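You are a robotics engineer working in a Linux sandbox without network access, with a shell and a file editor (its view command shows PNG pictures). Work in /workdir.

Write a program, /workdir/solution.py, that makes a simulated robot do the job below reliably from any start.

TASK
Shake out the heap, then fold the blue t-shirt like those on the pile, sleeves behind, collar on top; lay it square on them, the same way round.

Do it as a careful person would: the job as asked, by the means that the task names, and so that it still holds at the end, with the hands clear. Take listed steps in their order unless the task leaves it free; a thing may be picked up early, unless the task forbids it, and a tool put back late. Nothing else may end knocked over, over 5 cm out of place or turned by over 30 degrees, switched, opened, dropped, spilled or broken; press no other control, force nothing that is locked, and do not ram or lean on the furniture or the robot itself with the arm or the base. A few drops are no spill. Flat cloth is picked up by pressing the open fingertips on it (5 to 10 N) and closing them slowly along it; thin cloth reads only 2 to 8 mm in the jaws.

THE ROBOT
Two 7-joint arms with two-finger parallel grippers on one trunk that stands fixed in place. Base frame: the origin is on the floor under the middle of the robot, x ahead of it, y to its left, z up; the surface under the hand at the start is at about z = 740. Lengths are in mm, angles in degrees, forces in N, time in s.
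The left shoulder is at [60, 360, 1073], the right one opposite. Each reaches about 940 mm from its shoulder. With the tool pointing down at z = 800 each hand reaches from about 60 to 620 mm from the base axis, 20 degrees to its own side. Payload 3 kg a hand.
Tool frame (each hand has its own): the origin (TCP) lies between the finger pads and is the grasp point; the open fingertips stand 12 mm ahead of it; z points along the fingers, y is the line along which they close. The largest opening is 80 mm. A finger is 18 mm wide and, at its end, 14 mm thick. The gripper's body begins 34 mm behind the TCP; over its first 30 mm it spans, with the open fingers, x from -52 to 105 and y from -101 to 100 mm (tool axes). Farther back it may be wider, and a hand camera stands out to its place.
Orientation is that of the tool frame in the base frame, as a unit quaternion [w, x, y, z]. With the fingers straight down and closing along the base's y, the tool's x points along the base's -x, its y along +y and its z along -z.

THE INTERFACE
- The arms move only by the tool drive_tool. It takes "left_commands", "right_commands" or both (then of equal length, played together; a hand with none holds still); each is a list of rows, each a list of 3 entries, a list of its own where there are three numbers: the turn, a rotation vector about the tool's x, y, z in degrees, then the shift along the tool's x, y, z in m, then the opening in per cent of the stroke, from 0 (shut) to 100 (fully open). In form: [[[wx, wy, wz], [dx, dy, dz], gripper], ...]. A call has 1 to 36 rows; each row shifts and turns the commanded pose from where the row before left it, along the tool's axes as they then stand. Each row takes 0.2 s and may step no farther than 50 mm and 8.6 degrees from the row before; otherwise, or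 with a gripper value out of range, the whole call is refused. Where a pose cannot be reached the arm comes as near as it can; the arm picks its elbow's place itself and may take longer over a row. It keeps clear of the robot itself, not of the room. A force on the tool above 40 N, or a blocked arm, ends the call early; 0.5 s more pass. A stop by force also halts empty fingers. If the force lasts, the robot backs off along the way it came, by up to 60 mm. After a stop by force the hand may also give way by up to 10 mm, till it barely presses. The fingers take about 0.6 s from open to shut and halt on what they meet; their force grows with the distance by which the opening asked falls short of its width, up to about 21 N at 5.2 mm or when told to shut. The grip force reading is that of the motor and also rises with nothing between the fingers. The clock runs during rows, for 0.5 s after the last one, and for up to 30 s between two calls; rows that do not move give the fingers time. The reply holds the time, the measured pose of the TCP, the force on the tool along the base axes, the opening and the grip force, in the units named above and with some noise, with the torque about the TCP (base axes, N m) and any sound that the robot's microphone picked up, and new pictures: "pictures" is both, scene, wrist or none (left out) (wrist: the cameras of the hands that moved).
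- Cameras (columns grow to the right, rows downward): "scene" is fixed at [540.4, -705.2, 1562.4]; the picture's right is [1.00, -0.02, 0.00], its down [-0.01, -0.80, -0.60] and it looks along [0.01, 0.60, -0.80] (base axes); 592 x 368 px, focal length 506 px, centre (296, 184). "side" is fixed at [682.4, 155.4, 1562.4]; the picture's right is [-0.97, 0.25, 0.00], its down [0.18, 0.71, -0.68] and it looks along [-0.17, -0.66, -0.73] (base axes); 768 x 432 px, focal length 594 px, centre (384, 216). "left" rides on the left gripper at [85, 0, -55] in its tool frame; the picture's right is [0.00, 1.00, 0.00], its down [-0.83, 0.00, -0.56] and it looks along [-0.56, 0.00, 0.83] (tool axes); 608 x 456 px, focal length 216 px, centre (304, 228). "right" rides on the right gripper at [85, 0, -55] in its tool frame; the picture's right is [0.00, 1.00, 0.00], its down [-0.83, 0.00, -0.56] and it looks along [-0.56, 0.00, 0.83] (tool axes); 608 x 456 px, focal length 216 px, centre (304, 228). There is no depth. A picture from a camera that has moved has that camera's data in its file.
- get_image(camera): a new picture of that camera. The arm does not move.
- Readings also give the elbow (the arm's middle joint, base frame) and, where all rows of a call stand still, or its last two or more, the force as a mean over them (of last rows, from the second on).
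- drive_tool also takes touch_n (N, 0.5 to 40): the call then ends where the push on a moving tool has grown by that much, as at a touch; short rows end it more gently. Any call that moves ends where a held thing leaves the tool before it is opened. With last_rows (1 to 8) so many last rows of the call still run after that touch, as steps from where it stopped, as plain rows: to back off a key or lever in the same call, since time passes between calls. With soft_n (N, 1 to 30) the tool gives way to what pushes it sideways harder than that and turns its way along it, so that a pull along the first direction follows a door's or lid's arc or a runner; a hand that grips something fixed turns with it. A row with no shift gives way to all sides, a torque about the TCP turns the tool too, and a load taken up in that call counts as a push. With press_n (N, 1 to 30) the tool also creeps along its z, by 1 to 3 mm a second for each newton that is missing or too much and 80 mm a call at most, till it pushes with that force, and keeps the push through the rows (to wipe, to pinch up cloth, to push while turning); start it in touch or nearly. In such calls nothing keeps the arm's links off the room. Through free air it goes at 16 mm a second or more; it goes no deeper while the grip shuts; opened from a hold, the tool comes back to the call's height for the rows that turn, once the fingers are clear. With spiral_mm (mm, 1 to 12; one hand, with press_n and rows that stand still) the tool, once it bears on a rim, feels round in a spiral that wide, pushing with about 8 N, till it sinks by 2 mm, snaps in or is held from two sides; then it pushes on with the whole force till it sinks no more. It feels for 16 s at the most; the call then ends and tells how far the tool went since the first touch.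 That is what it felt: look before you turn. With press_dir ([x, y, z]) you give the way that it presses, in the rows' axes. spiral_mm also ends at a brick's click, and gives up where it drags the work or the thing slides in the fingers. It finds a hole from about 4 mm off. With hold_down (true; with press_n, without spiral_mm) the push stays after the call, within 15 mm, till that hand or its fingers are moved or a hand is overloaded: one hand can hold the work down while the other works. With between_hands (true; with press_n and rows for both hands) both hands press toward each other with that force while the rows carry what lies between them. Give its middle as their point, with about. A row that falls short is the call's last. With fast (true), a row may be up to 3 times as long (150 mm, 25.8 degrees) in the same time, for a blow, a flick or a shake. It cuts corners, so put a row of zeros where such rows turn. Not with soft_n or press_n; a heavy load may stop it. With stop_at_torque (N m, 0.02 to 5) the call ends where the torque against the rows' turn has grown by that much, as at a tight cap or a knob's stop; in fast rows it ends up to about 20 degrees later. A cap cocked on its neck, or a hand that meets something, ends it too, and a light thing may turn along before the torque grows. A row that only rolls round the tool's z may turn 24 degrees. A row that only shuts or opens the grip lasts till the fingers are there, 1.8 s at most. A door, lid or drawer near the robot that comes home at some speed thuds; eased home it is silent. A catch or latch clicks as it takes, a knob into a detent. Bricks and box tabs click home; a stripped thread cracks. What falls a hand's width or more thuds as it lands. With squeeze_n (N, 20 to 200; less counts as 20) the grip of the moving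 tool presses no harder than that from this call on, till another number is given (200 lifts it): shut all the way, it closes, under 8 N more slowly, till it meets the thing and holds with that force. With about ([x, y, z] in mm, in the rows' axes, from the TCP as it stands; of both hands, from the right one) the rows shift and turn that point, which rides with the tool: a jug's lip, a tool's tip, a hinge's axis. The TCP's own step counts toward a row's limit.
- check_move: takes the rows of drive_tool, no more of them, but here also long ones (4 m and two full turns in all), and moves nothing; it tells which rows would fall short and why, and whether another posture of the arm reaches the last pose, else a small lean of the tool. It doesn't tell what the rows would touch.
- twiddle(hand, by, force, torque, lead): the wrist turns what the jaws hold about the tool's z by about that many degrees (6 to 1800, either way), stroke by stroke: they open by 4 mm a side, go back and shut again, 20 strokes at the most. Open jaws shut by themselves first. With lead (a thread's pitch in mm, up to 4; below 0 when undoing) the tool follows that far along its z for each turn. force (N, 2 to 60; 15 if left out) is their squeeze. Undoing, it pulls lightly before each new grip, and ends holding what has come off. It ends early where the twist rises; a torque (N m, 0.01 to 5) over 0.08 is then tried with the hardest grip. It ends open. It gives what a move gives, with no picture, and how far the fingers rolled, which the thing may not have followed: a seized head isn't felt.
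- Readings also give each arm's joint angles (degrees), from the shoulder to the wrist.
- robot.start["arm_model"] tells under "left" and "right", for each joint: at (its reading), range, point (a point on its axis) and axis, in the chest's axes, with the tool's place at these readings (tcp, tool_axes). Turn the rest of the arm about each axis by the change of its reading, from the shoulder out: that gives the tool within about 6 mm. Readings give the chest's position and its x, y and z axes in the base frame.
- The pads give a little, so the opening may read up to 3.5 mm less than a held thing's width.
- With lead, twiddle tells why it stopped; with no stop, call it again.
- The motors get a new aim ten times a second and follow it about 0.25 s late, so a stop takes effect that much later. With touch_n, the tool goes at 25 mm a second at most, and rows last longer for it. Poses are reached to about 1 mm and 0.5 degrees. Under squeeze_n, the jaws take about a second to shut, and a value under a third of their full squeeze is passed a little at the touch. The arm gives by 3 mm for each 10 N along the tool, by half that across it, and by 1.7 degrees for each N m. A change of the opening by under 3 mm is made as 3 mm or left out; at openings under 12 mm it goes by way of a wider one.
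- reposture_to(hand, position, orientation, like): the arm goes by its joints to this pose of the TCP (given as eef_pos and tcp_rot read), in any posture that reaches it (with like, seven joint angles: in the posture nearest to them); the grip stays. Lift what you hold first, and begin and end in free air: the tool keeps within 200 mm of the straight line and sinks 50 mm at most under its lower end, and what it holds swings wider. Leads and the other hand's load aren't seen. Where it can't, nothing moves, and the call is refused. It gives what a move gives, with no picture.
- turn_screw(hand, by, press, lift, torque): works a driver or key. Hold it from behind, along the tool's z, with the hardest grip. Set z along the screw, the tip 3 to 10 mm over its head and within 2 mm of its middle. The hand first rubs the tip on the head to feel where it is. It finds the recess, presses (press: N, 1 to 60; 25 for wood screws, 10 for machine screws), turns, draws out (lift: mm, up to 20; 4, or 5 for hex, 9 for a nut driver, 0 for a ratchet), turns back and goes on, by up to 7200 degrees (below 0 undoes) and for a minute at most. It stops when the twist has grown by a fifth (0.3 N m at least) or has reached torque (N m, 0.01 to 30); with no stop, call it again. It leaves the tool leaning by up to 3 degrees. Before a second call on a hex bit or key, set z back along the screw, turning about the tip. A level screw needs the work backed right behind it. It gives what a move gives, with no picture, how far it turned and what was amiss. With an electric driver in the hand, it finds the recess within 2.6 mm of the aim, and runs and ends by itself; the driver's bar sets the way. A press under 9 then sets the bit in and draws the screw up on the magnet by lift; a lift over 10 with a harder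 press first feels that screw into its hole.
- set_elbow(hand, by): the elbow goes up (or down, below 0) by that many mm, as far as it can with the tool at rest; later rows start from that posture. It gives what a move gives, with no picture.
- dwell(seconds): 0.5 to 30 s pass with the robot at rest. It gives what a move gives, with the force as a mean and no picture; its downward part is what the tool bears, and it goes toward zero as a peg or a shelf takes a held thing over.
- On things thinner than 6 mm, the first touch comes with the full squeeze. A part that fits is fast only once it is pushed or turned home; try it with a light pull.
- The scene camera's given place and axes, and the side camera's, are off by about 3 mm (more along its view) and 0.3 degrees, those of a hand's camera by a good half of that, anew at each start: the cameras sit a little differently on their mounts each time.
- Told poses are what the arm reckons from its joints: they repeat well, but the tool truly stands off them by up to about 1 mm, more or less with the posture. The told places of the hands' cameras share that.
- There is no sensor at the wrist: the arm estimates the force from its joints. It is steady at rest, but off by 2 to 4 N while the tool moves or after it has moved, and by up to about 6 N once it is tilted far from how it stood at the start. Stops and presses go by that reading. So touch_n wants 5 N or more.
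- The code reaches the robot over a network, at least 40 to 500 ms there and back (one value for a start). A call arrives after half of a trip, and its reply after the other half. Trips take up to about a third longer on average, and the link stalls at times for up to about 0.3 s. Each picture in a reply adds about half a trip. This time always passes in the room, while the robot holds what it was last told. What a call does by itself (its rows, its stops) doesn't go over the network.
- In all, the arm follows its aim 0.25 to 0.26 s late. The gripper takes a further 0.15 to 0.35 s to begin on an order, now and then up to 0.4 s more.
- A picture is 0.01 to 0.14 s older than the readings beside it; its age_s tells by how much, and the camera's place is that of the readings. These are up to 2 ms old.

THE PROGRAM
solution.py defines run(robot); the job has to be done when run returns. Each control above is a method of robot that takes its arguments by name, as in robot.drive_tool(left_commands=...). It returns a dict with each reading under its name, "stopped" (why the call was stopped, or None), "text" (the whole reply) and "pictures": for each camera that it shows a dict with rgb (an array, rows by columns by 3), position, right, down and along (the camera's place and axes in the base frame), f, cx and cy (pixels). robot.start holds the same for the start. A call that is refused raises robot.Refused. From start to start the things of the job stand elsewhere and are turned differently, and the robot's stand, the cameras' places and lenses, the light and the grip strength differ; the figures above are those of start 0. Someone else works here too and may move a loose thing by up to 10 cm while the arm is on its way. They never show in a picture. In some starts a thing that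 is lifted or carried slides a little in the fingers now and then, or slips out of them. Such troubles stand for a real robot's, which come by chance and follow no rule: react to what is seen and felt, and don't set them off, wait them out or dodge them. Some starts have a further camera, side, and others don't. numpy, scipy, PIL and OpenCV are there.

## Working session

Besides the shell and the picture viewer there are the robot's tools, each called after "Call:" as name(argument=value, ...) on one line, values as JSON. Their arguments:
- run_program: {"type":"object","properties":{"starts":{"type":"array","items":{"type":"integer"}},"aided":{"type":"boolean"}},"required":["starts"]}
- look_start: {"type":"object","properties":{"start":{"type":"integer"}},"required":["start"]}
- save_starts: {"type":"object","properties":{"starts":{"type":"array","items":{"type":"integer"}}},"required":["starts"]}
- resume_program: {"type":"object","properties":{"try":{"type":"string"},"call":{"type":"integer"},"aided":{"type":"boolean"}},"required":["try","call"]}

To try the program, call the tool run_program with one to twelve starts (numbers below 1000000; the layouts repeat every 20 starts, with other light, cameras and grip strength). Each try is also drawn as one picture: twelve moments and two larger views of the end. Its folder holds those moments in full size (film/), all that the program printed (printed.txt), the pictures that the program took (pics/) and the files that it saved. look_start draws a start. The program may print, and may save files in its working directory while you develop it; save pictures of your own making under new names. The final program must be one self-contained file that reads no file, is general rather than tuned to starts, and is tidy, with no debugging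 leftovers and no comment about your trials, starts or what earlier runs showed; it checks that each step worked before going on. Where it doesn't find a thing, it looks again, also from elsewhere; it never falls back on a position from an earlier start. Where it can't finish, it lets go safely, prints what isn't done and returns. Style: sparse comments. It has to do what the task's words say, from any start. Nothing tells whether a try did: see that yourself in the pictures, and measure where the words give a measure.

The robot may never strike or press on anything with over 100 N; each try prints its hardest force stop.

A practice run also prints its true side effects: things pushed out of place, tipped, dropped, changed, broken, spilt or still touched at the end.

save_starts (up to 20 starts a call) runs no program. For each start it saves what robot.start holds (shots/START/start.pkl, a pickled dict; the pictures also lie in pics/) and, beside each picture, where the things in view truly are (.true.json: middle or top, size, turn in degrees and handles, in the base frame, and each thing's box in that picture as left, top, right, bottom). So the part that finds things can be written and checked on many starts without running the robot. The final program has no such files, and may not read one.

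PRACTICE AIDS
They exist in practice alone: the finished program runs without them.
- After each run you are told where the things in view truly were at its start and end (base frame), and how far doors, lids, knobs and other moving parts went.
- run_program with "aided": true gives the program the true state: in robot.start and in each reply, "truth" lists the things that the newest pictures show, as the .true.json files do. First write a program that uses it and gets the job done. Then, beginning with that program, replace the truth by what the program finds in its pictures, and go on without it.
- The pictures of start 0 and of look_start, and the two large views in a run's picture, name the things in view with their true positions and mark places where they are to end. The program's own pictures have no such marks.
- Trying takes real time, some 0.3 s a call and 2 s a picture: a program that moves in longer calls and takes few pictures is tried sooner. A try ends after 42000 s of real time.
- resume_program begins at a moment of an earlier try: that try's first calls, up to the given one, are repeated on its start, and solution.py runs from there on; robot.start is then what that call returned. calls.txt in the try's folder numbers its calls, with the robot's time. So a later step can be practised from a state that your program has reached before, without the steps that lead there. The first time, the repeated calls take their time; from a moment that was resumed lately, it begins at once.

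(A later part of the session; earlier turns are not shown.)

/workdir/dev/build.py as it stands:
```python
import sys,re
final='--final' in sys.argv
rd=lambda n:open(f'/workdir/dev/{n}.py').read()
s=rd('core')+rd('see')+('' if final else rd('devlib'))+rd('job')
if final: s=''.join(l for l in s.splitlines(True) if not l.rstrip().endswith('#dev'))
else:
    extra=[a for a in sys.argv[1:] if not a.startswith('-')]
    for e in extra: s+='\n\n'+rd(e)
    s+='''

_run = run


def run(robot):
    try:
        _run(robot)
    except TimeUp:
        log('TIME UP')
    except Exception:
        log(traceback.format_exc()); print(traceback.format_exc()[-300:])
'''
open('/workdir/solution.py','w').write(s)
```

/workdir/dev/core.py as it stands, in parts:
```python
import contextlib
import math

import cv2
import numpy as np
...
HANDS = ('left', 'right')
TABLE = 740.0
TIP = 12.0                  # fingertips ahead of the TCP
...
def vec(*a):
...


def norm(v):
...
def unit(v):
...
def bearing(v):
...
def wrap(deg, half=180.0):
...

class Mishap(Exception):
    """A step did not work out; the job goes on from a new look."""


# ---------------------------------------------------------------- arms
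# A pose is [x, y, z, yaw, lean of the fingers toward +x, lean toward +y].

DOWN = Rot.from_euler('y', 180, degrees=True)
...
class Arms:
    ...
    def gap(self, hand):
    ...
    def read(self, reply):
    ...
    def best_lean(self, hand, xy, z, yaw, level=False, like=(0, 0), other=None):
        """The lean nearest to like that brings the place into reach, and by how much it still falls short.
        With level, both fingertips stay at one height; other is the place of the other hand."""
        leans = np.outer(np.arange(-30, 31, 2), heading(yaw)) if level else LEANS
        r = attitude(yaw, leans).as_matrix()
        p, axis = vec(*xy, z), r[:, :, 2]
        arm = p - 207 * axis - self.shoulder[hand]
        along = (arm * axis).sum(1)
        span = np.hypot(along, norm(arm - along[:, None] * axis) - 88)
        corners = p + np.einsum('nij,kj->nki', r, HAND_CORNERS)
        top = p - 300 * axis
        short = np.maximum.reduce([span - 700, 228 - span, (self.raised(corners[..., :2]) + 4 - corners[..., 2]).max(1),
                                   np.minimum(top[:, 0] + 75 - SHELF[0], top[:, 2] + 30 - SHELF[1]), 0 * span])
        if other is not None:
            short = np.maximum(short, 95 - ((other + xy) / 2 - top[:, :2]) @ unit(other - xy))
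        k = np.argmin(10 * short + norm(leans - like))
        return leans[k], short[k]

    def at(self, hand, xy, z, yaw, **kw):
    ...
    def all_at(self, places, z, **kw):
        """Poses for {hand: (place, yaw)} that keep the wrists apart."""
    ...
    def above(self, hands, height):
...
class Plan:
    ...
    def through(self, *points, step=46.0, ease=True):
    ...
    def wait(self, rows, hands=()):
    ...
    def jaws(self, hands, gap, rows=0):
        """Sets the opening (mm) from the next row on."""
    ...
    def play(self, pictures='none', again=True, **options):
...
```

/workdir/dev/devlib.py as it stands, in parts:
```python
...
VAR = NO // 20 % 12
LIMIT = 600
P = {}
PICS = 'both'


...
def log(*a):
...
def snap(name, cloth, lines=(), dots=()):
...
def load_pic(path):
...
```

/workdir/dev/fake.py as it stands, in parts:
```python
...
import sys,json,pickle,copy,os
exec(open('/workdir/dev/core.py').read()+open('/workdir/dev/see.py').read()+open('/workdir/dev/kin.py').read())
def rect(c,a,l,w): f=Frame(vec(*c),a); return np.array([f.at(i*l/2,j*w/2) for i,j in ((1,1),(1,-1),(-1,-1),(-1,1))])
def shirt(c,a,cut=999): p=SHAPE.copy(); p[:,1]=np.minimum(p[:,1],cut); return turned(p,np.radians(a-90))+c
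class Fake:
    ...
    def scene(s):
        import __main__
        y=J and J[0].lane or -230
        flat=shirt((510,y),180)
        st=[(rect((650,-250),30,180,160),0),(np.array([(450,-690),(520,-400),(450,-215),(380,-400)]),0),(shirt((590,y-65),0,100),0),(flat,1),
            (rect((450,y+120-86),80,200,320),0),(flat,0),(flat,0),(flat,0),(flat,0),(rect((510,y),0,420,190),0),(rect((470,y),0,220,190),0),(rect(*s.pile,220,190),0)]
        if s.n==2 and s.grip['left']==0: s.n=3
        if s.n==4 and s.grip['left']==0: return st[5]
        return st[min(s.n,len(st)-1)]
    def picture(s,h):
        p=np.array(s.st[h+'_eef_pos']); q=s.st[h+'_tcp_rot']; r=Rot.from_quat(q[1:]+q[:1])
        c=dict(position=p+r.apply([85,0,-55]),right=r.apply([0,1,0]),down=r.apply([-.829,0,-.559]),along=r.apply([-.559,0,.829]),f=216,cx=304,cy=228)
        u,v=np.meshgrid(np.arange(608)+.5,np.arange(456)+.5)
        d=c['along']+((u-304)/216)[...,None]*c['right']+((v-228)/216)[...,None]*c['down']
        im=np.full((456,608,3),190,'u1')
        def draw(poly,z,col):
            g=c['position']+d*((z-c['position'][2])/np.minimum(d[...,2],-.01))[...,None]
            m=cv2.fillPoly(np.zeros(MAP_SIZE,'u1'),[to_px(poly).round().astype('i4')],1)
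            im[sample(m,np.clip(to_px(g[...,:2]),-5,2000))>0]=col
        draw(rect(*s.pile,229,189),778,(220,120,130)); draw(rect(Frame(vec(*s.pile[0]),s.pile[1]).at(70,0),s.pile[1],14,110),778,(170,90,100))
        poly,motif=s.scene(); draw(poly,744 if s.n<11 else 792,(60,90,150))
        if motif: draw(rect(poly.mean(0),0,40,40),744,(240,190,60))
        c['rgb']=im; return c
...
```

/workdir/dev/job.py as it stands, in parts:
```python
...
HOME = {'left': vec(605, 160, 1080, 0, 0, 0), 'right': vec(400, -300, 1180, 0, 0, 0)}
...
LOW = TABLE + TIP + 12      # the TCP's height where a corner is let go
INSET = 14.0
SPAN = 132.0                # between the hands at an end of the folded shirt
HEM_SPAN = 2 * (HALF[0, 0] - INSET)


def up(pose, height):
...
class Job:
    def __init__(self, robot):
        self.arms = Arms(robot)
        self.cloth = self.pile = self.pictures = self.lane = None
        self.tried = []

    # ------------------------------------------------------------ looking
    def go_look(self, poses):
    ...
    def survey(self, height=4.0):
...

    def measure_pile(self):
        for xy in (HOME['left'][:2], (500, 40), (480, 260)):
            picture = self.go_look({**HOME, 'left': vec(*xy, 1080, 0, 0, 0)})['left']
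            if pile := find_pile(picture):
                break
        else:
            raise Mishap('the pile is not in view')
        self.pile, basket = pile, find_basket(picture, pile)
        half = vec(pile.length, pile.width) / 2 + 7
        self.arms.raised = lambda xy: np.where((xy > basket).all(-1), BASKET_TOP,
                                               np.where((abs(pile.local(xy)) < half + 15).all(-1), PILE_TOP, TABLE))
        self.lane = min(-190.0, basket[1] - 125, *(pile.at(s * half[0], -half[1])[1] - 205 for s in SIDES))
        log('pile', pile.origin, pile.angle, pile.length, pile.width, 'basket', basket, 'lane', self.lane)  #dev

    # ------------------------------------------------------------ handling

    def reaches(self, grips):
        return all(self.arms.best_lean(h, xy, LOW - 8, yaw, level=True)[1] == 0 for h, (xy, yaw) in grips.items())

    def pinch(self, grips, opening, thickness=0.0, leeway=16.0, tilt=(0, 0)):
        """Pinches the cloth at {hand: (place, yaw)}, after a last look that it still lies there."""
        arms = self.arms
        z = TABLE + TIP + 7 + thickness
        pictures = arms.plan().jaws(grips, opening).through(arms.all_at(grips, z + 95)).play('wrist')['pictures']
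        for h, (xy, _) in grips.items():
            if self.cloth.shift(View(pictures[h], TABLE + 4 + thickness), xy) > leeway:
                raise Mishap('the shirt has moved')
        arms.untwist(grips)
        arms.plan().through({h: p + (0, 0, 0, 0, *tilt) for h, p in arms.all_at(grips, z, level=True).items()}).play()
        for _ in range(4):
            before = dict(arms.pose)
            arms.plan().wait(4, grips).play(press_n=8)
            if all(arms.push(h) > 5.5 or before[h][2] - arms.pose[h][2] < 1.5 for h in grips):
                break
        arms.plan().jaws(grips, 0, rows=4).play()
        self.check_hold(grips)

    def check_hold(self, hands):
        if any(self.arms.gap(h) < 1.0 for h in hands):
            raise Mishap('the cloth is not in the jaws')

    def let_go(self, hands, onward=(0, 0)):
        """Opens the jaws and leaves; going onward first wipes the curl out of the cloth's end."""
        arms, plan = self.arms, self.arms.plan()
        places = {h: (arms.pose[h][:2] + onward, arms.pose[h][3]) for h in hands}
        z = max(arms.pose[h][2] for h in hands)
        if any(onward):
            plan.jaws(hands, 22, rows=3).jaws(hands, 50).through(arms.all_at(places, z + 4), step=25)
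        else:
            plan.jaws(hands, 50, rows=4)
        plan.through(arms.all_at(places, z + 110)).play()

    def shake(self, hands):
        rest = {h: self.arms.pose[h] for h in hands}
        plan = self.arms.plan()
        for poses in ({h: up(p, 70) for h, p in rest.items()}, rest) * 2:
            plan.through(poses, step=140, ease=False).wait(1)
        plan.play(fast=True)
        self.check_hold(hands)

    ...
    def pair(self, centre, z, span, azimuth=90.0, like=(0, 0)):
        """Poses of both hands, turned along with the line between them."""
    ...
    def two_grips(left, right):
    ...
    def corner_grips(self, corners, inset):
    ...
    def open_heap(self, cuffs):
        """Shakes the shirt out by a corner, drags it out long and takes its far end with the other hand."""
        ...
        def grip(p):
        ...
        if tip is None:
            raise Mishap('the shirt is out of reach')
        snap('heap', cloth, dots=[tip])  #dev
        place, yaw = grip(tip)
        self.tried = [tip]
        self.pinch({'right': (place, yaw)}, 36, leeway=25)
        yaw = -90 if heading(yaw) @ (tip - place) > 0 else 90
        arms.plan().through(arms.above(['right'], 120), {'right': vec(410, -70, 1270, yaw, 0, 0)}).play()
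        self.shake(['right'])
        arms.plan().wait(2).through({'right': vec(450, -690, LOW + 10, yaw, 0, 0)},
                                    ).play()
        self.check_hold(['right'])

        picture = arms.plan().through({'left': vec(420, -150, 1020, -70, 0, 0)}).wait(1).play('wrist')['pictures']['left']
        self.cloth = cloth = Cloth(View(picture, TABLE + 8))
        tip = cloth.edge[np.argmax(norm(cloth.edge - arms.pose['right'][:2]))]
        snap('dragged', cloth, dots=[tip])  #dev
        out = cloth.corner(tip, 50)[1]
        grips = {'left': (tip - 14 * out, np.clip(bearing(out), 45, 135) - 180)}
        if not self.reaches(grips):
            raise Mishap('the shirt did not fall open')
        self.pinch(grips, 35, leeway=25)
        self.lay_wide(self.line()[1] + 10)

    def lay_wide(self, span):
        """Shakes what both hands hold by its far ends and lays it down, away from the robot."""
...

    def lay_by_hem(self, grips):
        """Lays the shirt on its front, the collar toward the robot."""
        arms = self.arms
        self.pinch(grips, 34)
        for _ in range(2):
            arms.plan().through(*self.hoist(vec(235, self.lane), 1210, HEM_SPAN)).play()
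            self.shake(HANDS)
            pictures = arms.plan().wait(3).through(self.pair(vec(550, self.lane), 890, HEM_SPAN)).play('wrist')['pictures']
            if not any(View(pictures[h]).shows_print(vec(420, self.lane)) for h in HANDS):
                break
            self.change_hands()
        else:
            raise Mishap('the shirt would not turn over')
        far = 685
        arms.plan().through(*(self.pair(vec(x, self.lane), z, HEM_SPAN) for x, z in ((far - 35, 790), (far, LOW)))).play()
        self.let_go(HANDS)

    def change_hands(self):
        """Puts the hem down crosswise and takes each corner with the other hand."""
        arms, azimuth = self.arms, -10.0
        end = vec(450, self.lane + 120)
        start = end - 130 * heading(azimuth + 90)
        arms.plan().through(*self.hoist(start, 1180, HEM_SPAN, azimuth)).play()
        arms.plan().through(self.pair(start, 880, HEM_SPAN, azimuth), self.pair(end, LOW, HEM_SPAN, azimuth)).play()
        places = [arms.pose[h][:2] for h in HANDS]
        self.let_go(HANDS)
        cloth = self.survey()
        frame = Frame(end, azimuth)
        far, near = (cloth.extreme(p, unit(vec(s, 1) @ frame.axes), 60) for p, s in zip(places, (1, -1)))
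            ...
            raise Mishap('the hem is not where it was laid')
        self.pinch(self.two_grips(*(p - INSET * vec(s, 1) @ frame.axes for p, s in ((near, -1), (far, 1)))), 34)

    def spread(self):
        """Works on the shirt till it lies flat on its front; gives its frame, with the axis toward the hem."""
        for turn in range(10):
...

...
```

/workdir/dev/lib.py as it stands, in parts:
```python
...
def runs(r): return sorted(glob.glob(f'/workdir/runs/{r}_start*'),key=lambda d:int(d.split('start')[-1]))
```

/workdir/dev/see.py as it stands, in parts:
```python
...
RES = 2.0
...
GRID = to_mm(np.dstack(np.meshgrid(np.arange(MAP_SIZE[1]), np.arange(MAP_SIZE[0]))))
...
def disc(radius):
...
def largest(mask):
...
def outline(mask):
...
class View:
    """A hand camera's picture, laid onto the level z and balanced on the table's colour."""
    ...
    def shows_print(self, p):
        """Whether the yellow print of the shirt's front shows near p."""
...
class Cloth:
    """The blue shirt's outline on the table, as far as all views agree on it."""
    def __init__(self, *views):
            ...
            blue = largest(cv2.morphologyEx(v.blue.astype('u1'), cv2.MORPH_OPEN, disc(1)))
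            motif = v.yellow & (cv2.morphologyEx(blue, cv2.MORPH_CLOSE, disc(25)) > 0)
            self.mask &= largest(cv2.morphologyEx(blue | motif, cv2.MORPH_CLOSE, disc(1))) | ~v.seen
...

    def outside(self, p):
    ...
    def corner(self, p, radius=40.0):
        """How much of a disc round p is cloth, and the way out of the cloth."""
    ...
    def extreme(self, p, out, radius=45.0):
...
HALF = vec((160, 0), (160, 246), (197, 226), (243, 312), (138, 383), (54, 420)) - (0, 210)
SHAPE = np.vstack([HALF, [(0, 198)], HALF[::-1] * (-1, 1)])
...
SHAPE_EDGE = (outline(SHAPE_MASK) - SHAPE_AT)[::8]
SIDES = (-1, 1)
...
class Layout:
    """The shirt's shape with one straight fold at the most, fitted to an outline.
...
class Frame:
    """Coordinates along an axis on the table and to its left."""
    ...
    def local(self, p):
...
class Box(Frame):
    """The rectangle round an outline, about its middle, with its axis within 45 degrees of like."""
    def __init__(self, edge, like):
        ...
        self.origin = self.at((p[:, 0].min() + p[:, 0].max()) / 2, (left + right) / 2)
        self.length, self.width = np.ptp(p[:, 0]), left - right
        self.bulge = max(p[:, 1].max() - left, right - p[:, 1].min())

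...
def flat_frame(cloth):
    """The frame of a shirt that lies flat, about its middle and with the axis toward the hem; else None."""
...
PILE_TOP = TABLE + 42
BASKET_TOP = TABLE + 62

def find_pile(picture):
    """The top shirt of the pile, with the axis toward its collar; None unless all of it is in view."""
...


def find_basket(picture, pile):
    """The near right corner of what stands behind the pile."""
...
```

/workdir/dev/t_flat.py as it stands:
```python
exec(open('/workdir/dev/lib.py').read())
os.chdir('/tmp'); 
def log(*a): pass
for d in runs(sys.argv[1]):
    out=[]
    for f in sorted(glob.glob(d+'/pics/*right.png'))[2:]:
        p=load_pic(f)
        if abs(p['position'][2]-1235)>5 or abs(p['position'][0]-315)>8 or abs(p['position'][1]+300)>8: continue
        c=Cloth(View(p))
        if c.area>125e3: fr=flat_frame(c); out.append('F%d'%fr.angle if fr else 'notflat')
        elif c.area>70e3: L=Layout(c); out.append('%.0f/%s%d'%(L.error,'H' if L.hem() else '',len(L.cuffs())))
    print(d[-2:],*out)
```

View /workdir/view/a.png

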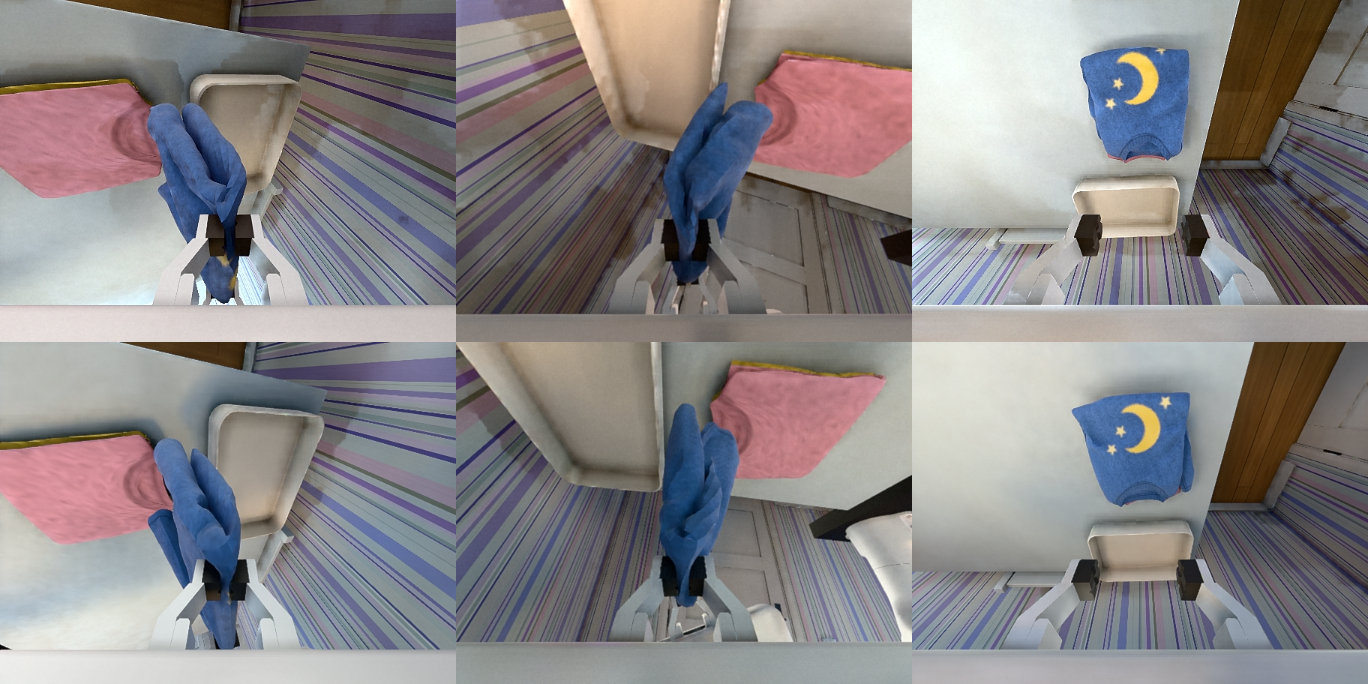

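View /workdir/runs/009_start282/film.png

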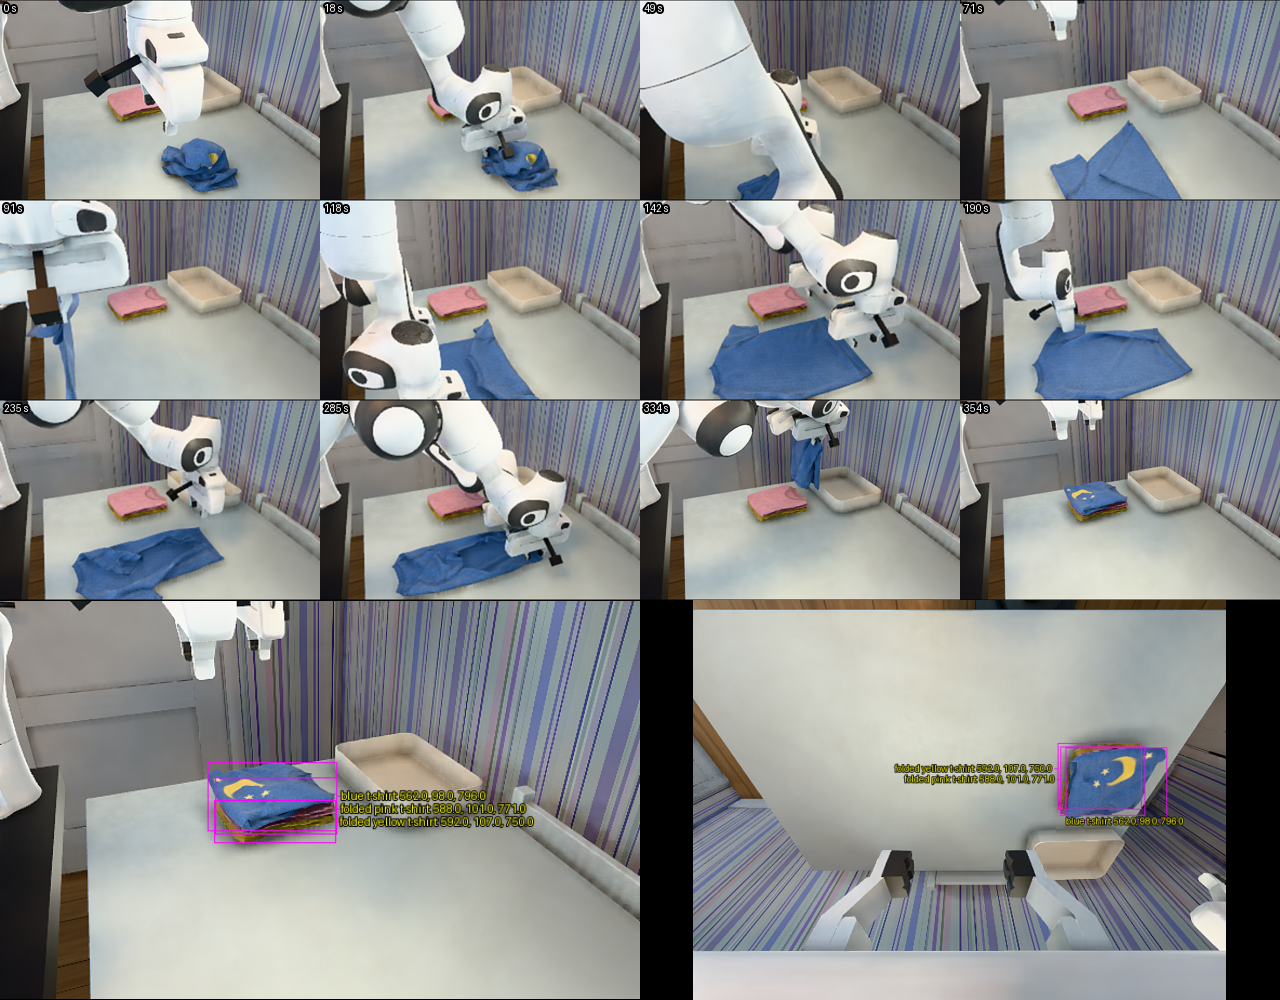

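```bash
cd /workdir; python3 - <<'E'
s=open('dev/core.py').read()
s=s.replace('''class Mishap(Exception):
    """A step did not work out; the job goes on from a new look."""
''','''class Mishap(Exception):
    """A step did not work out; the shirt has to be spread again."""


class Missed(Mishap):
    """The shirt was not taken; the same step can be tried again."""
''')
s=s.replace("np.maximum(short, 95 - (","np.maximum(short, 115 - (")
open('dev/core.py','w').write(s)

s=open('dev/see.py').read()
s=s.replace("motif = v.yellow & (cv2.morphologyEx(blue, cv2.MORPH_CLOSE, disc(25)) > 0)",
            "motif = cv2.dilate(v.yellow.astype('u1'), disc(4)) & cv2.morphologyEx(blue, cv2.MORPH_CLOSE, disc(25))")
a=s.index("def find_pile"); b=s.index("def find_basket")
s=s[:a]+'''def find_pile(picture, like=None):
    """The top shirt of the pile, with the axis toward its collar or near like; None unless all its corners show."""
    view = View(picture, PILE_TOP - 4)
    red = cv2.morphologyEx((view.red & (view.light > -1)).astype('u1'), cv2.MORPH_OPEN, disc(3))
    if like is None:
        mask = largest(red)
    else:
        mask = red & (norm(GRID - like.origin) < 260)
        if mask.any():
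            cv2.fillConvexPoly(mask, cv2.convexHull(cv2.findNonZero(mask)), 1)
    if not 30e3 < mask.sum() * RES ** 2 < 48e3 or (cv2.dilate(mask, disc(2)) & ~view.seen).any():
        return None
    inner = cv2.erode(mask, disc(5)) > 0
    seams = cv2.morphologyEx(cv2.GaussianBlur(view.light, (0, 0), 1.2), cv2.MORPH_BLACKHAT, disc(9))[inner]
    collar = GRID[inner][seams > np.percentile(seams, 92)].mean(0)
    pile = Box(outline(mask), like.angle if like else bearing(collar - GRID[inner].mean(0)))
    pile.origin += (3, 0)
    pile.size += 14     # the rounded edges lie in shade
    return pile


'''+s[b:]
s=s.replace("""        self.length, self.width = np.ptp(p[:, 0]), left - right
""","""        self.size = vec(np.ptp(p[:, 0]), left - right)
""")
open('dev/see.py','w').write(s)

s=open('dev/job.py').read()
s=s.replace("""        self.cloth = self.pile = self.pictures = self.lane = None
        self.tried = []
""","""        self.cloth = self.pile = self.pictures = self.lane = self.frame = None
        self.tried = []
        self.shaken = False
        self.misses = 0
""")
a=s.index("    def measure_pile"); b=s.index("    # ------------------------------------------------------------ handling")
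s=s[:a]+'''    def measure_pile(self):
        for xy in (HOME['left'][:2], (500, 40), (480, 260)):
            picture = self.go_look({**HOME, 'left': vec(*xy, *HOME['left'][2:])})['left']
            if pile := find_pile(picture):
                break
        else:
            raise Mishap('the pile is not in view')
        self.pile, basket, half = pile, find_basket(picture, pile), pile.size / 2
        self.arms.raised = lambda xy: np.where((xy > basket).all(-1), BASKET_TOP,
                                               np.where((abs(pile.local(xy)) < half + 15).all(-1), PILE_TOP, TABLE))
        self.lane = min(-190.0, basket[1] - 125, *(pile.at(s * half[0], -half[1])[1] - 205 for s in SIDES))
        log('pile', pile.origin, pile.angle, pile.size, 'basket', basket, 'lane', self.lane)  #dev

    def look_at_pile(self):
        place = np.minimum(self.pile.origin - (20, 0), (HOME['left'][0], 300))
        return View(self.go_look({**HOME, 'left': vec(*place, *HOME['left'][2:])})['left'], PILE_TOP + 10)

'''+s[b:]
s=s.replace("raise Mishap('the shirt has moved')","raise Missed('the shirt has moved')")
s=s.replace("""        arms.plan().jaws(grips, 0, rows=4).play()
        self.check_hold(grips)

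    def check_hold(self, hands):
        if any(self.arms.gap(h) < 1.0 for h in hands):
            raise Mishap('the cloth is not in the jaws')
""","""        arms.plan().jaws(grips, 0, rows=4).play()
        self.check_hold(grips, Missed)

    def check_hold(self, hands, mishap=Mishap):
        if any(self.arms.gap(h) < 1.0 for h in hands):
            raise mishap('the cloth is not in the jaws')
""")
a=s.index("    def let_go"); b=s.index("    def shake")
s=s[:a]+'''    def let_go(self, hands, onward=(0, 0), rise=4.0, tilt=0):
        """Opens the jaws and leaves; going onward first wipes the curl out of the cloth's end."""
        arms, plan = self.arms, self.arms.plan()
        places = {h: (arms.pose[h][:2] + onward, arms.pose[h][3]) for h in hands}
        z = max(arms.pose[h][2] for h in hands)
        if tilt:  #dev
            plan.jaws(hands, 22, rows=3).through({h: arms.pose[h] + (0, 0, 6, 0, *(tilt * unit(onward))) for h in hands})  #dev
            plan.jaws(hands, 50).through(arms.all_at(places, z + 14, like=tilt * unit(onward)), step=25)  #dev
        elif any(onward):
            plan.jaws(hands, 22, rows=3).through({h: up(arms.pose[h], rise) for h in hands}, ease=False)
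            plan.jaws(hands, 50 if rise < 5 else 38).through(arms.all_at(places, z + rise), step=25)
        else:
            plan.jaws(hands, 50, rows=4)
        plan.through(arms.all_at(places, z + 110)).play()

    def put_down(self):
        """Lays whatever is still held on the free part of the table."""
        arms = self.arms
        shut = [h for h in HANDS if arms.grip[h] == 0]
        lifted = [h for h in shut if arms.gap(h) >= 1.0 and arms.pose[h][2] > PILE_TOP + 60]
        if lifted:
            hand = lifted[-1]
            other = HANDS[hand == 'left']
            arms.plan().jaws([other], 50, rows=4).through(arms.above(HANDS, 30), {other: HOME[other]}).play()
            yaw, y = (-90, self.lane + 20) if hand == 'left' else (90, self.lane - 100)
            arms.plan().through({other: HOME[other] + (0, -200 * (hand == 'left'), 0, 0, 0, 0)},
                                *({hand: arms.at(hand, vec(x, y), z, yaw)} for x, z in ((380, 1230), (440, 1000), (600, LOW + 30)))).play()
            shut = [hand]
        if shut:
            self.tried = [arms.pose[h][:2] for h in shut]
            self.let_go(shut)

'''+s[b:]
s=s.replace("""        self.shake(['right'])
        arms.plan().wait(2).through({'right': vec(450, -690, LOW + 10, yaw, 0, 0)},
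                                    ).play()
""","""        self.shake(['right'])
        self.shaken = True
        arms.plan().wait(2).through({'right': vec(450, -690, LOW + 10, yaw, 0, 0)}).play()
""")
s=s.replace("""        self.cloth = cloth = Cloth(View(picture, TABLE + 8))
""","""        self.cloth = cloth = Cloth(View(picture, TABLE + 8))
""")
s=s.replace("""        far = 685
        arms.plan().through(*(self.pair(vec(x, self.lane), z, HEM_SPAN) for x, z in ((far - 35, 790), (far, LOW)))).play()
""","""        arms.plan().through(*(self.pair(vec(x, self.lane), z, HEM_SPAN) for x, z in ((635, 790), (670, LOW)))).play()
""")
s=s.replace("self.pair(vec(550, self.lane), 890, HEM_SPAN)","self.pair(vec(540, self.lane), 890, HEM_SPAN)")
a=s.index("    def spread")
s=s[:a]+'''    def clear_pile(self):
        """Takes the shirt off the pile, if it lies there."""
        arms, view = self.arms, self.look_at_pile()
        places = GRID[(cv2.erode(view.blue.astype('u1'), disc(8)) > 0) & (abs(self.pile.local(GRID)) < self.pile.size / 2).all(-1)]
        if len(places):
            self.cloth = Cloth(view)
            place = places[np.argmin(norm(places - self.pile.at(85 - 30 * self.misses, 0)))]
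            self.pinch({'left': (place, -90)}, 30, thickness=PILE_TOP + 8 - TABLE, leeway=math.inf)
            arms.plan().through(arms.above(['left'], 200), {'left': vec(450, 0, 1230, -90, 0, 0)}).play()
            self.shake(['left'])
            self.put_down()

    def spread(self):
        """Works on the shirt till it lies flat on its front, and sets its frame, with the axis toward the hem."""
        if self.pile:
            self.clear_pile()
        self.measure_pile()
        while self.arms.reply['time'] < TIME_LIMIT:
            cloth = self.survey()
            self.frame = frame = flat_frame(cloth) if self.shaken else None
            if frame and abs(frame.angle) < 15 and norm(frame.origin - (490, self.lane)) < 70 \\
                    and not cloth.views[0].shows_print(frame.at(-75, 0)):
                snap('flat', cloth, [[frame.at(-v, u) for u, v in SHAPE]])  #dev
                return
            layout = Layout(cloth)
            hem, cuffs = (layout.hem(), layout.cuffs()) if self.shaken and layout.error < 18 else (None, [])
            log('layout', layout.error, hem is not None, len(cuffs))  #dev
            snap('layout', cloth, [layout.place(SHAPE_EDGE)], hem or cuffs)  #dev
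            if hem and layout.error < 15 and self.reaches(grips := self.corner_grips(hem, INSET * 1.4)):
                self.lay_by_hem(grips)
            elif len(cuffs) == 2 and norm(cuffs[0] - cuffs[1]) > 220 and self.reaches(grips := self.corner_grips(cuffs, 18)):
                self.pinch(grips, 36)
                self.lay_wide(430)
            else:
                self.open_heap(cuffs)
        raise Mishap('the shirt would not lie flat')

    # ------------------------------------------------------------ folding

    def find_tip(self, near, out, radius):
        cloth, frame = self.survey(), self.frame
        snap('side', cloth, [[frame.at(a * 210, b * 89) for a, b in ((1, 1), (1, -1), (-1, -1), (-1, 1))]])  #dev
        tip = cloth.extreme(frame.at(*near), unit(out @ frame.axes), radius)
        if tip is None or abs(cloth.outside(np.array([frame.at(-207, s * 50) for s in SIDES]))).max() > 28:
            raise Mishap('the shirt no longer lies as it was spread')
        return tip

    def turn_over(self, place, to, wipe, rise):
        arms, yaw = self.arms, self.frame.angle
        self.pinch({'right': (place, yaw)}, 28)
        height = .4 * norm(to - place)
        way = [arms.at('right', place + (to - place) * (1 - math.cos(a)) / 2, LOW + 3 + height * math.sin(a), yaw)
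               for a in np.linspace(0, math.pi, 9)[1:]]
        arms.plan().through(*({'right': p} for p in way), step=32).play()
        self.check_hold(['right'])
        if rise > 5 and VAR % 2: return self.let_go(['right'], (wipe + 12) * unit(to - place), rise, 20)  #dev
        self.let_go(['right'], wipe * unit(to - place), rise)

    def fold_hem(self, side):
        """Turns a hem corner onto the middle of the back; the second one is let go above the first."""
        frame, inset = self.frame, INSET + 4 * self.misses
        u, v = frame.local(self.find_tip((210, side * 160), vec(1, side), 60)) - (inset + 2, side * inset)
        travel, wipe, rise = (112, 40, 4) if side > 0 else (118, 25, 14)
        self.turn_over(frame.at(u, v), frame.at(u - 4, v - side * (travel - 8 * self.misses)), wipe, rise)

    def fold_sleeve(self, side):
        """Turns a sleeve across the back, so far that the shirt gets the pile's width."""
        frame, width = self.frame, self.pile.size[1] - 10
        cuff = self.find_tip((-90, side * 230), vec(0, side), 75)
        fill, out = self.cloth.corner(cuff)
        u, v = frame.local(cuff - (17 + 4 * self.misses) * out)
        slack = max(0, 222 - side * v) / 2 * (fill < .33)     # cloth that a pleat gives up when pulled
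        half, wipe, rise = width / 2 - 1, 50, 4
        if side < 0:
            p = frame.local(self.cloth.edge)
            half, wipe, rise = np.clip(width - p[abs(p[:, 0] + 40) < 60, 1].max(), half - 8, half + 8), 35, 16
        log('sleeve', side, u, v, slack, half)  #dev
        self.turn_over(frame.at(u, v), frame.at(u - 12, side * (2 * half - slack) - v), wipe, rise)

    def measure_folded(self, length, height):
        box = Box(self.survey(height).edge, self.frame.angle)
        snap('strip' if length > 300 else 'half', self.cloth)  #dev
        log('box', box.origin, box.angle, box.size, box.bulge)  #dev
        if (abs(box.size - (length, self.pile.size[1] - 6)) > (35, 26)).any() or box.bulge > 22:
            raise Mishap('the folds are not neat')
        p = box.local(self.cloth.edge)
        u = np.median(p[(p[:, 0] > 0) & (abs(p[:, 1]) < 60), 0])
        sides = p[abs(p[:, 0] - u + 28) < 8, 1]
        return box, Frame(box.at(u, (sides.min() + sides.max()) / 2), box.angle)

    def end_grips(self, frame, along):
        return self.two_grips(frame.at(along, SPAN / 2), frame.at(along, -SPAN / 2))

    def carry(self, frame, way, pictures='none', step=32):
        """Moves the pair of hands through (along, height of the TCP) in the frame."""
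        poses = (self.pair(frame.at(u, 0), z, SPAN, frame.angle + 90) for u, z in way)
        reply = self.arms.plan().through(*poses, step=step).play(pictures)
        self.check_hold(HANDS)
        return reply

    def fold_half(self):
        """Lays the hem on the shoulders."""
        strip, hem = self.measure_folded(430, 8)
        inset = 18 + 6 * self.misses
        self.pinch(self.end_grips(hem, -inset), 36, thickness=4, leeway=25)
        pictures = self.carry(hem, [(-inset - back, LOW + z) for back, z in ((10, 70), (25, 140), (50, 200))], 'wrist')['pictures']
        p = strip.local(Cloth(*(View(pictures[h]) for h in HANDS)).edge)
        neck = p[:, 0].min()
        sides = p[abs(p[:, 0] - neck - 60) < 10, 1]
        log('neck', neck, (sides.min() + sides.max()) / 2, -strip.size[0] / 2)  #dev
        goal = Frame(strip.at(neck + 28 + inset, (sides.min() + sides.max()) / 2), strip.angle)
        self.carry(goal, [(u, LOW + z) for u, z in ((190, 190), (110, 140), (40, 75), (0, 12))])
        self.let_go(HANDS, -35 * strip.axes[0])

    def stack(self):
        """Takes the folded shirt by its fold and lays it on the pile, its underside up."""
        pack, fold = self.measure_folded(220, 14)
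        pile = self.pile = find_pile(self.pictures['left']) or self.pile
        inset = 14 + 5 * self.misses
        hang, top, goal = pack.size[0] - inset, PILE_TOP + TIP, inset + 6 - pack.size[0] / 2
        self.pinch(self.end_grips(fold, -inset), 40, thickness=8, leeway=25, tilt=-5 * pack.axes[0])
        self.carry(fold, [(-inset - back, LOW + z) for back, z in ((10, 70), (45, 160), (70, hang + 80))])
        seen = find_pile(self.carry(pile, [(0, top + hang + 45)], 'wrist')['pictures']['left'], pile)
        log('pile again', seen and pile.local(seen.origin), seen and seen.angle - pile.angle, seen and seen.size)  #dev
        if seen and (norm(seen.origin - pile.origin) > 12 or abs(seen.angle - pile.angle) > 6):
            pile = self.pile = seen
        self.carry(pile, [(goal + hang + 20, top + hang + 25)])
        self.carry(pile, [(goal + u, top + z) for u, z in ((hang + 10, hang - 5), (hang - 38, hang - 35), (90, 100), (30, 42), (0, 18))], step=25)
        self.let_go(HANDS)

    def inspect(self):
        view, pile = self.look_at_pile(), self.pile
        cloth = Cloth(view)
        p = pile.local(cloth.edge)
        beyond = np.array([p.max(0), -p.min(0)]) - pile.size / 2
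        sides = Box.sides(p)[1]
        motif = pile.local(GRID[view.yellow & (cv2.erode(cloth.mask, disc(4)) > 0)])
        snap('end', cloth, [[pile.at(*(pile.size / 2 * c)) for c in ((1, 1), (1, -1), (-1, -1), (-1, 1))]])  #dev
        log('end', beyond, np.ptp(sides, axis=0), cloth.area / np.ptp(p, axis=0).prod() * 100, len(motif), motif.mean(0))  #dev
        if len(motif) < 100 or motif[:, 0].mean() > 0:
            raise Mishap('the collar is not on top')
        if beyond.max() > 18 or beyond.min() < -22 or abs(beyond.sum(0)).max() > 25 or np.ptp(sides, axis=0).max() > 24:
            raise Mishap('the shirt does not lie square on the pile')


def run(robot):
    job = Job(robot)
    steps = [job.spread, *(partial(fold, side) for side in (1, -1) for fold in (job.fold_hem, job.fold_sleeve)),
             job.fold_half, job.stack, job.inspect]
    done, trouble = 0, None
    done = getattr(robot, 'first', lambda job: 0)(job)  #dev
    for _ in range(80):
        try:
            job.put_down()
            if done == len(steps):
                return
            if done == 0 and job.arms.reply['time'] > TIME_LIMIT:
                break
            steps[done]()
            done, job.misses = done + 1, 0
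        except (Mishap, robot.Refused, ValueError) as mishap:
            log('MISHAP', type(mishap).__name__, mishap)  #dev
            if isinstance(mishap, ValueError): log(traceback.format_exc())  #dev
            if done and not isinstance(mishap, Missed) and P.get('once'): return  #dev
            trouble = mishap
            done, job.misses = (done, job.misses + 1) if isinstance(mishap, Missed) and job.misses < 2 else (0, 0)
    with contextlib.suppress(Mishap, robot.Refused):
        job.arms.plan().jaws(HANDS, 50, rows=4).play()
        job.go_look(HOME)
    print(f'Not done: the shirt is not folded neatly on the pile ({trouble}).')
'''
s=s.replace("SPAN = 132.0 ","TIME_LIMIT = 1500.0         # no new attempt is begun after this\nSPAN = 132.0 ")
open('dev/job.py','w').write(s)
s=open('dev/core.py').read()
s=s.replace("import math\n","import math\nfrom functools import partial\n")
open('dev/core.py','w').write(s)
s=open('dev/devlib.py').read()
s=s.replace("LIMIT = 600\nP = {}\nPICS = 'both'\n","LIMIT = 480\nP = {'once': True}\n")
open('dev/devlib.py','w').write(s)
s=open('dev/fake.py').read()
s=s.replace("flat=shirt((510,y),180)","flat=shirt((490,y),180)").replace("rect((510,y),0,420,190)","rect((490,y),0,420,180)").replace("rect(*s.pile,220,190),0)]","rect(*s.pile,220,190),2)]")
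s=s.replace("draw(rect(*s.pile,229,189),778","draw(rect(*s.pile,215,175),778").replace("draw(rect(poly.mean(0),0,40,40),744","draw(rect(poly.mean(0)-(50*(motif-1),0),0,40,40),744")
open('dev/fake.py','w').write(s)
E
python3 dev/build.py; for n in 11 39 36 10; do python3 dev/fake.py $n | tail -5; grep -v '^  #\|^shift\|^print\|^flat' /tmp/fake/log.txt | tail -9 | cut -c1-200; done; cat dev/t_pile0.py
```

```text
time 234.8999999999998 state 11
layout 83.3 False 0
layout 0.7 True 2
sleeve 1 -94.7 225.0 0.0 89.6
sleeve -1 -98.7 -223.9 0.0 81.6
box [489.0, -268.1] -0.1 [418.3, 179.8] 0.5
neck -209.1 -0.1 -209.1
box [467.0, -269.5] -0.2 [214.7, 187.0] 1.3
pile again [-0.6, -0.3] 0.1 [233.0, 193.7]
end [[-8.5, 1.4], [-1.6, 0.3]] [1.0, 0.9] 99.2 349 [-59.1, 12.4]
time 237.4999999999999 state 11
layout 83.3 False 0
layout 0.8 True 2
sleeve 1 -95.6 222.7 0.0 89.1
sleeve -1 -95.8 -222.7 0.0 81.1
box [489.0, -191.0] 0.0 [418.0, 178.0] 2.0
neck -209.0 1.0 -209.0
box [467.0, -192.1] -0.2 [214.6, 184.1] 2.2
pile again [-0.6, 0.0] -0.2 [234.0, 192.0]
end [[-8.3, 1.3], [-1.9, 2.0]] [0.4, 1.4] 99.1 345 [-58.1, -9.2]
time 237.09999999999988 state 11
layout 83.3 False 0
layout 0.7 True 2
sleeve 1 -94.9 224.4 0.0 88.8
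sleeve -1 -96.6 -222.9 0.0 80.8
box [489.0, -238.0] 0.1 [418.4, 179.7] 0.6
neck -209.2 0.4 -209.2
box [467.0, -238.0] 0.1 [214.3, 187.9] 0.2
pile again [-0.0, -0.2] -0.2 [233.4, 191.9]
end [[-7.3, 3.1], [-2.1, 0.1]] [0.7, 0.7] 99.0 334 [-51.7, 30.1]
time 235.89999999999984 state 11
layout 83.3 False 0
layout 0.8 True 2
sleeve 1 -95.6 222.7 0.0 88.7
sleeve -1 -95.8 -222.7 0.0 80.7
box [489.0, -191.0] 0.0 [418.0, 178.0] 2.0
neck -209.0 1.0 -209.0
box [467.0, -192.1] -0.2 [214.6, 184.1] 2.2
pile again [-0.5, -0.2] 0.0 [233.6, 191.8]
end [[-7.8, 2.1], [-2.6, 1.2]] [1.2, 0.9] 99.1 324 [-58.6, 10.1]
exec(open('/workdir/dev/lib.py').read())
ims=[]
for i in range(20):
    t=json.load(open(f'/workdir/shots/{i}/pics/000_left.true.json'))['things']
    p=[x for x in t if 'pink' in x['name']]
    if i==0: print(p)
    pic=load_pic(f'/workdir/shots/{i}/pics/000_left.png')
    v=View(pic,782)
    im=np.clip(v.rgb*(200/np.percentile(v.rgb[v.seen],80)),0,255).astype('u1')[...,::-1].copy()
    cv2.drawContours(im,cv2.findContours(largest(v.red),0,1)[0],-1,(0,255,0),1)
    ims.append(label(crop(im,430,790,-90,390,1.2),str(i)))
    if p: print(i,[p[0].get(k) for k in ('center','middle','size','yaw','turn','top_z') if k in p[0]], pic['position'].round())
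tile(ims,5)
```

```bash
cd /workdir; python3 - <<'E'
s=open('dev/job.py').read()
s=s.replace("HEM_SPAN = 2 * (HALF[0, 0] - INSET)\n","")
s=s.replace('''    def lay_by_hem(self, grips):
        """Lays the shirt on its front, the collar toward the robot."""
        arms = self.arms
''','''    def lay_by_hem(self, grips, inset):
        """Lays the shirt on its front, the collar toward the robot."""
        arms, span = self.arms, 2 * (HALF[0, 0] - inset)
''')
s=s.replace("self.change_hands()","self.change_hands(span, inset)").replace("def change_hands(self):","def change_hands(self, span, inset):")
s=s.replace("p - INSET * vec(s, 1) @ frame.axes","p - inset * vec(s, 1) @ frame.axes").replace("HEM_SPAN","span")
s=s.replace("""            if hem and layout.error < 15 and self.reaches(grips := self.corner_grips(hem, INSET * 1.4)):
                self.lay_by_hem(grips)
""","""            inset = INSET + 4 * self.misses
            if hem and layout.error < 15 and self.reaches(grips := self.corner_grips(hem, inset * 1.4)):
                self.lay_by_hem(grips, inset)
""").replace("self.corner_grips(cuffs, 18)","self.corner_grips(cuffs, inset + 4)")
open('dev/job.py','w').write(s)
E
cat > dev/t_pile.py <<'E'
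exec(open('/workdir/dev/lib.py').read())
import re
def log(*a): pass
for r in sys.argv[1:]:
  for d in runs(r):
    t=[x for x in json.load(open('/workdir/shots/%d/pics/000_left.true.json'%(int(d.split('start')[-1])%20)))['things'] if 'pink' in x['name']][0]
    out=[]
    for f in sorted(glob.glob(d+'/pics/*left.png')):
        p=load_pic(f)
        if abs(p['position'][2]-1135)>5 or abs(p['down'][1])>.05: continue
        b=find_pile(p)
        out.append('-' if not b else '%.0f,%.0f,%.0f°,%.0fx%.0f'%(*(b.origin-t['centre'][:2]),wrap(b.angle-t['yaw']-90),*b.size))
    print(d[-3:],*out[:5])
E
python3 dev/t_pile.py 007 008 009; python3 dev/t_flat.py 007; python3 dev/build.py; python3 dev/fake.py 16 | tail -3
```

```text
240 1,1,1°,229x188
261 -5,3,1°,227x186
282 -1,-1,1°,230x188
303 -4,0,1°,227x186
324 -4,2,-0°,231x188 -3,2,1°,230x188 -
345 -4,1,1°,229x189 -4,1,1°,229x189 -4,1,1°,229x189
366 -2,2,1°,231x189
387 -1,0,1°,228x186
408 -5,1,0°,228x186
431 -3,2,2°,228x189 -
456 -1,-3,1°,231x190
479 -3,1,0°,231x193
324 -1,3,1°,229x189 -1,3,1°,230x189 -1,3,1°,230x189 -
282 1,-1,1°,228x188 1,-2,1°,229x188 1,-2,1°,229x188 -
40 14/1 4/2 12/H2 F5 14/1 7/1 12/1 18/1
61 8/H2 22/H2 F2 11/0 8/0 10/0
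82 5/2 9/H2 F0 notflat 6/1 9/1 15/0
03 6/2 9/H2 F3 15/1 6/1 10/1
24 5/H2 F1 13/1 6/1 13/1 18/0
45 8/1 10/2 12/H2
66 13/1 5/H1 19/H0 F0 notflat 5/1 11/1 17/0
87 9/1 4/H2 21/H0 F4 notflat 4/1 12/1
08 21/2 11/2 12/H2 F2 notflat 5/1
31 6/H2 21/H1 F-1 11/1 7/1 11/1
56 4/1 16/2
79 8/H2 21/H1 F1 notflat 5/1 11/1
time 235.49999999999986 state 11
```

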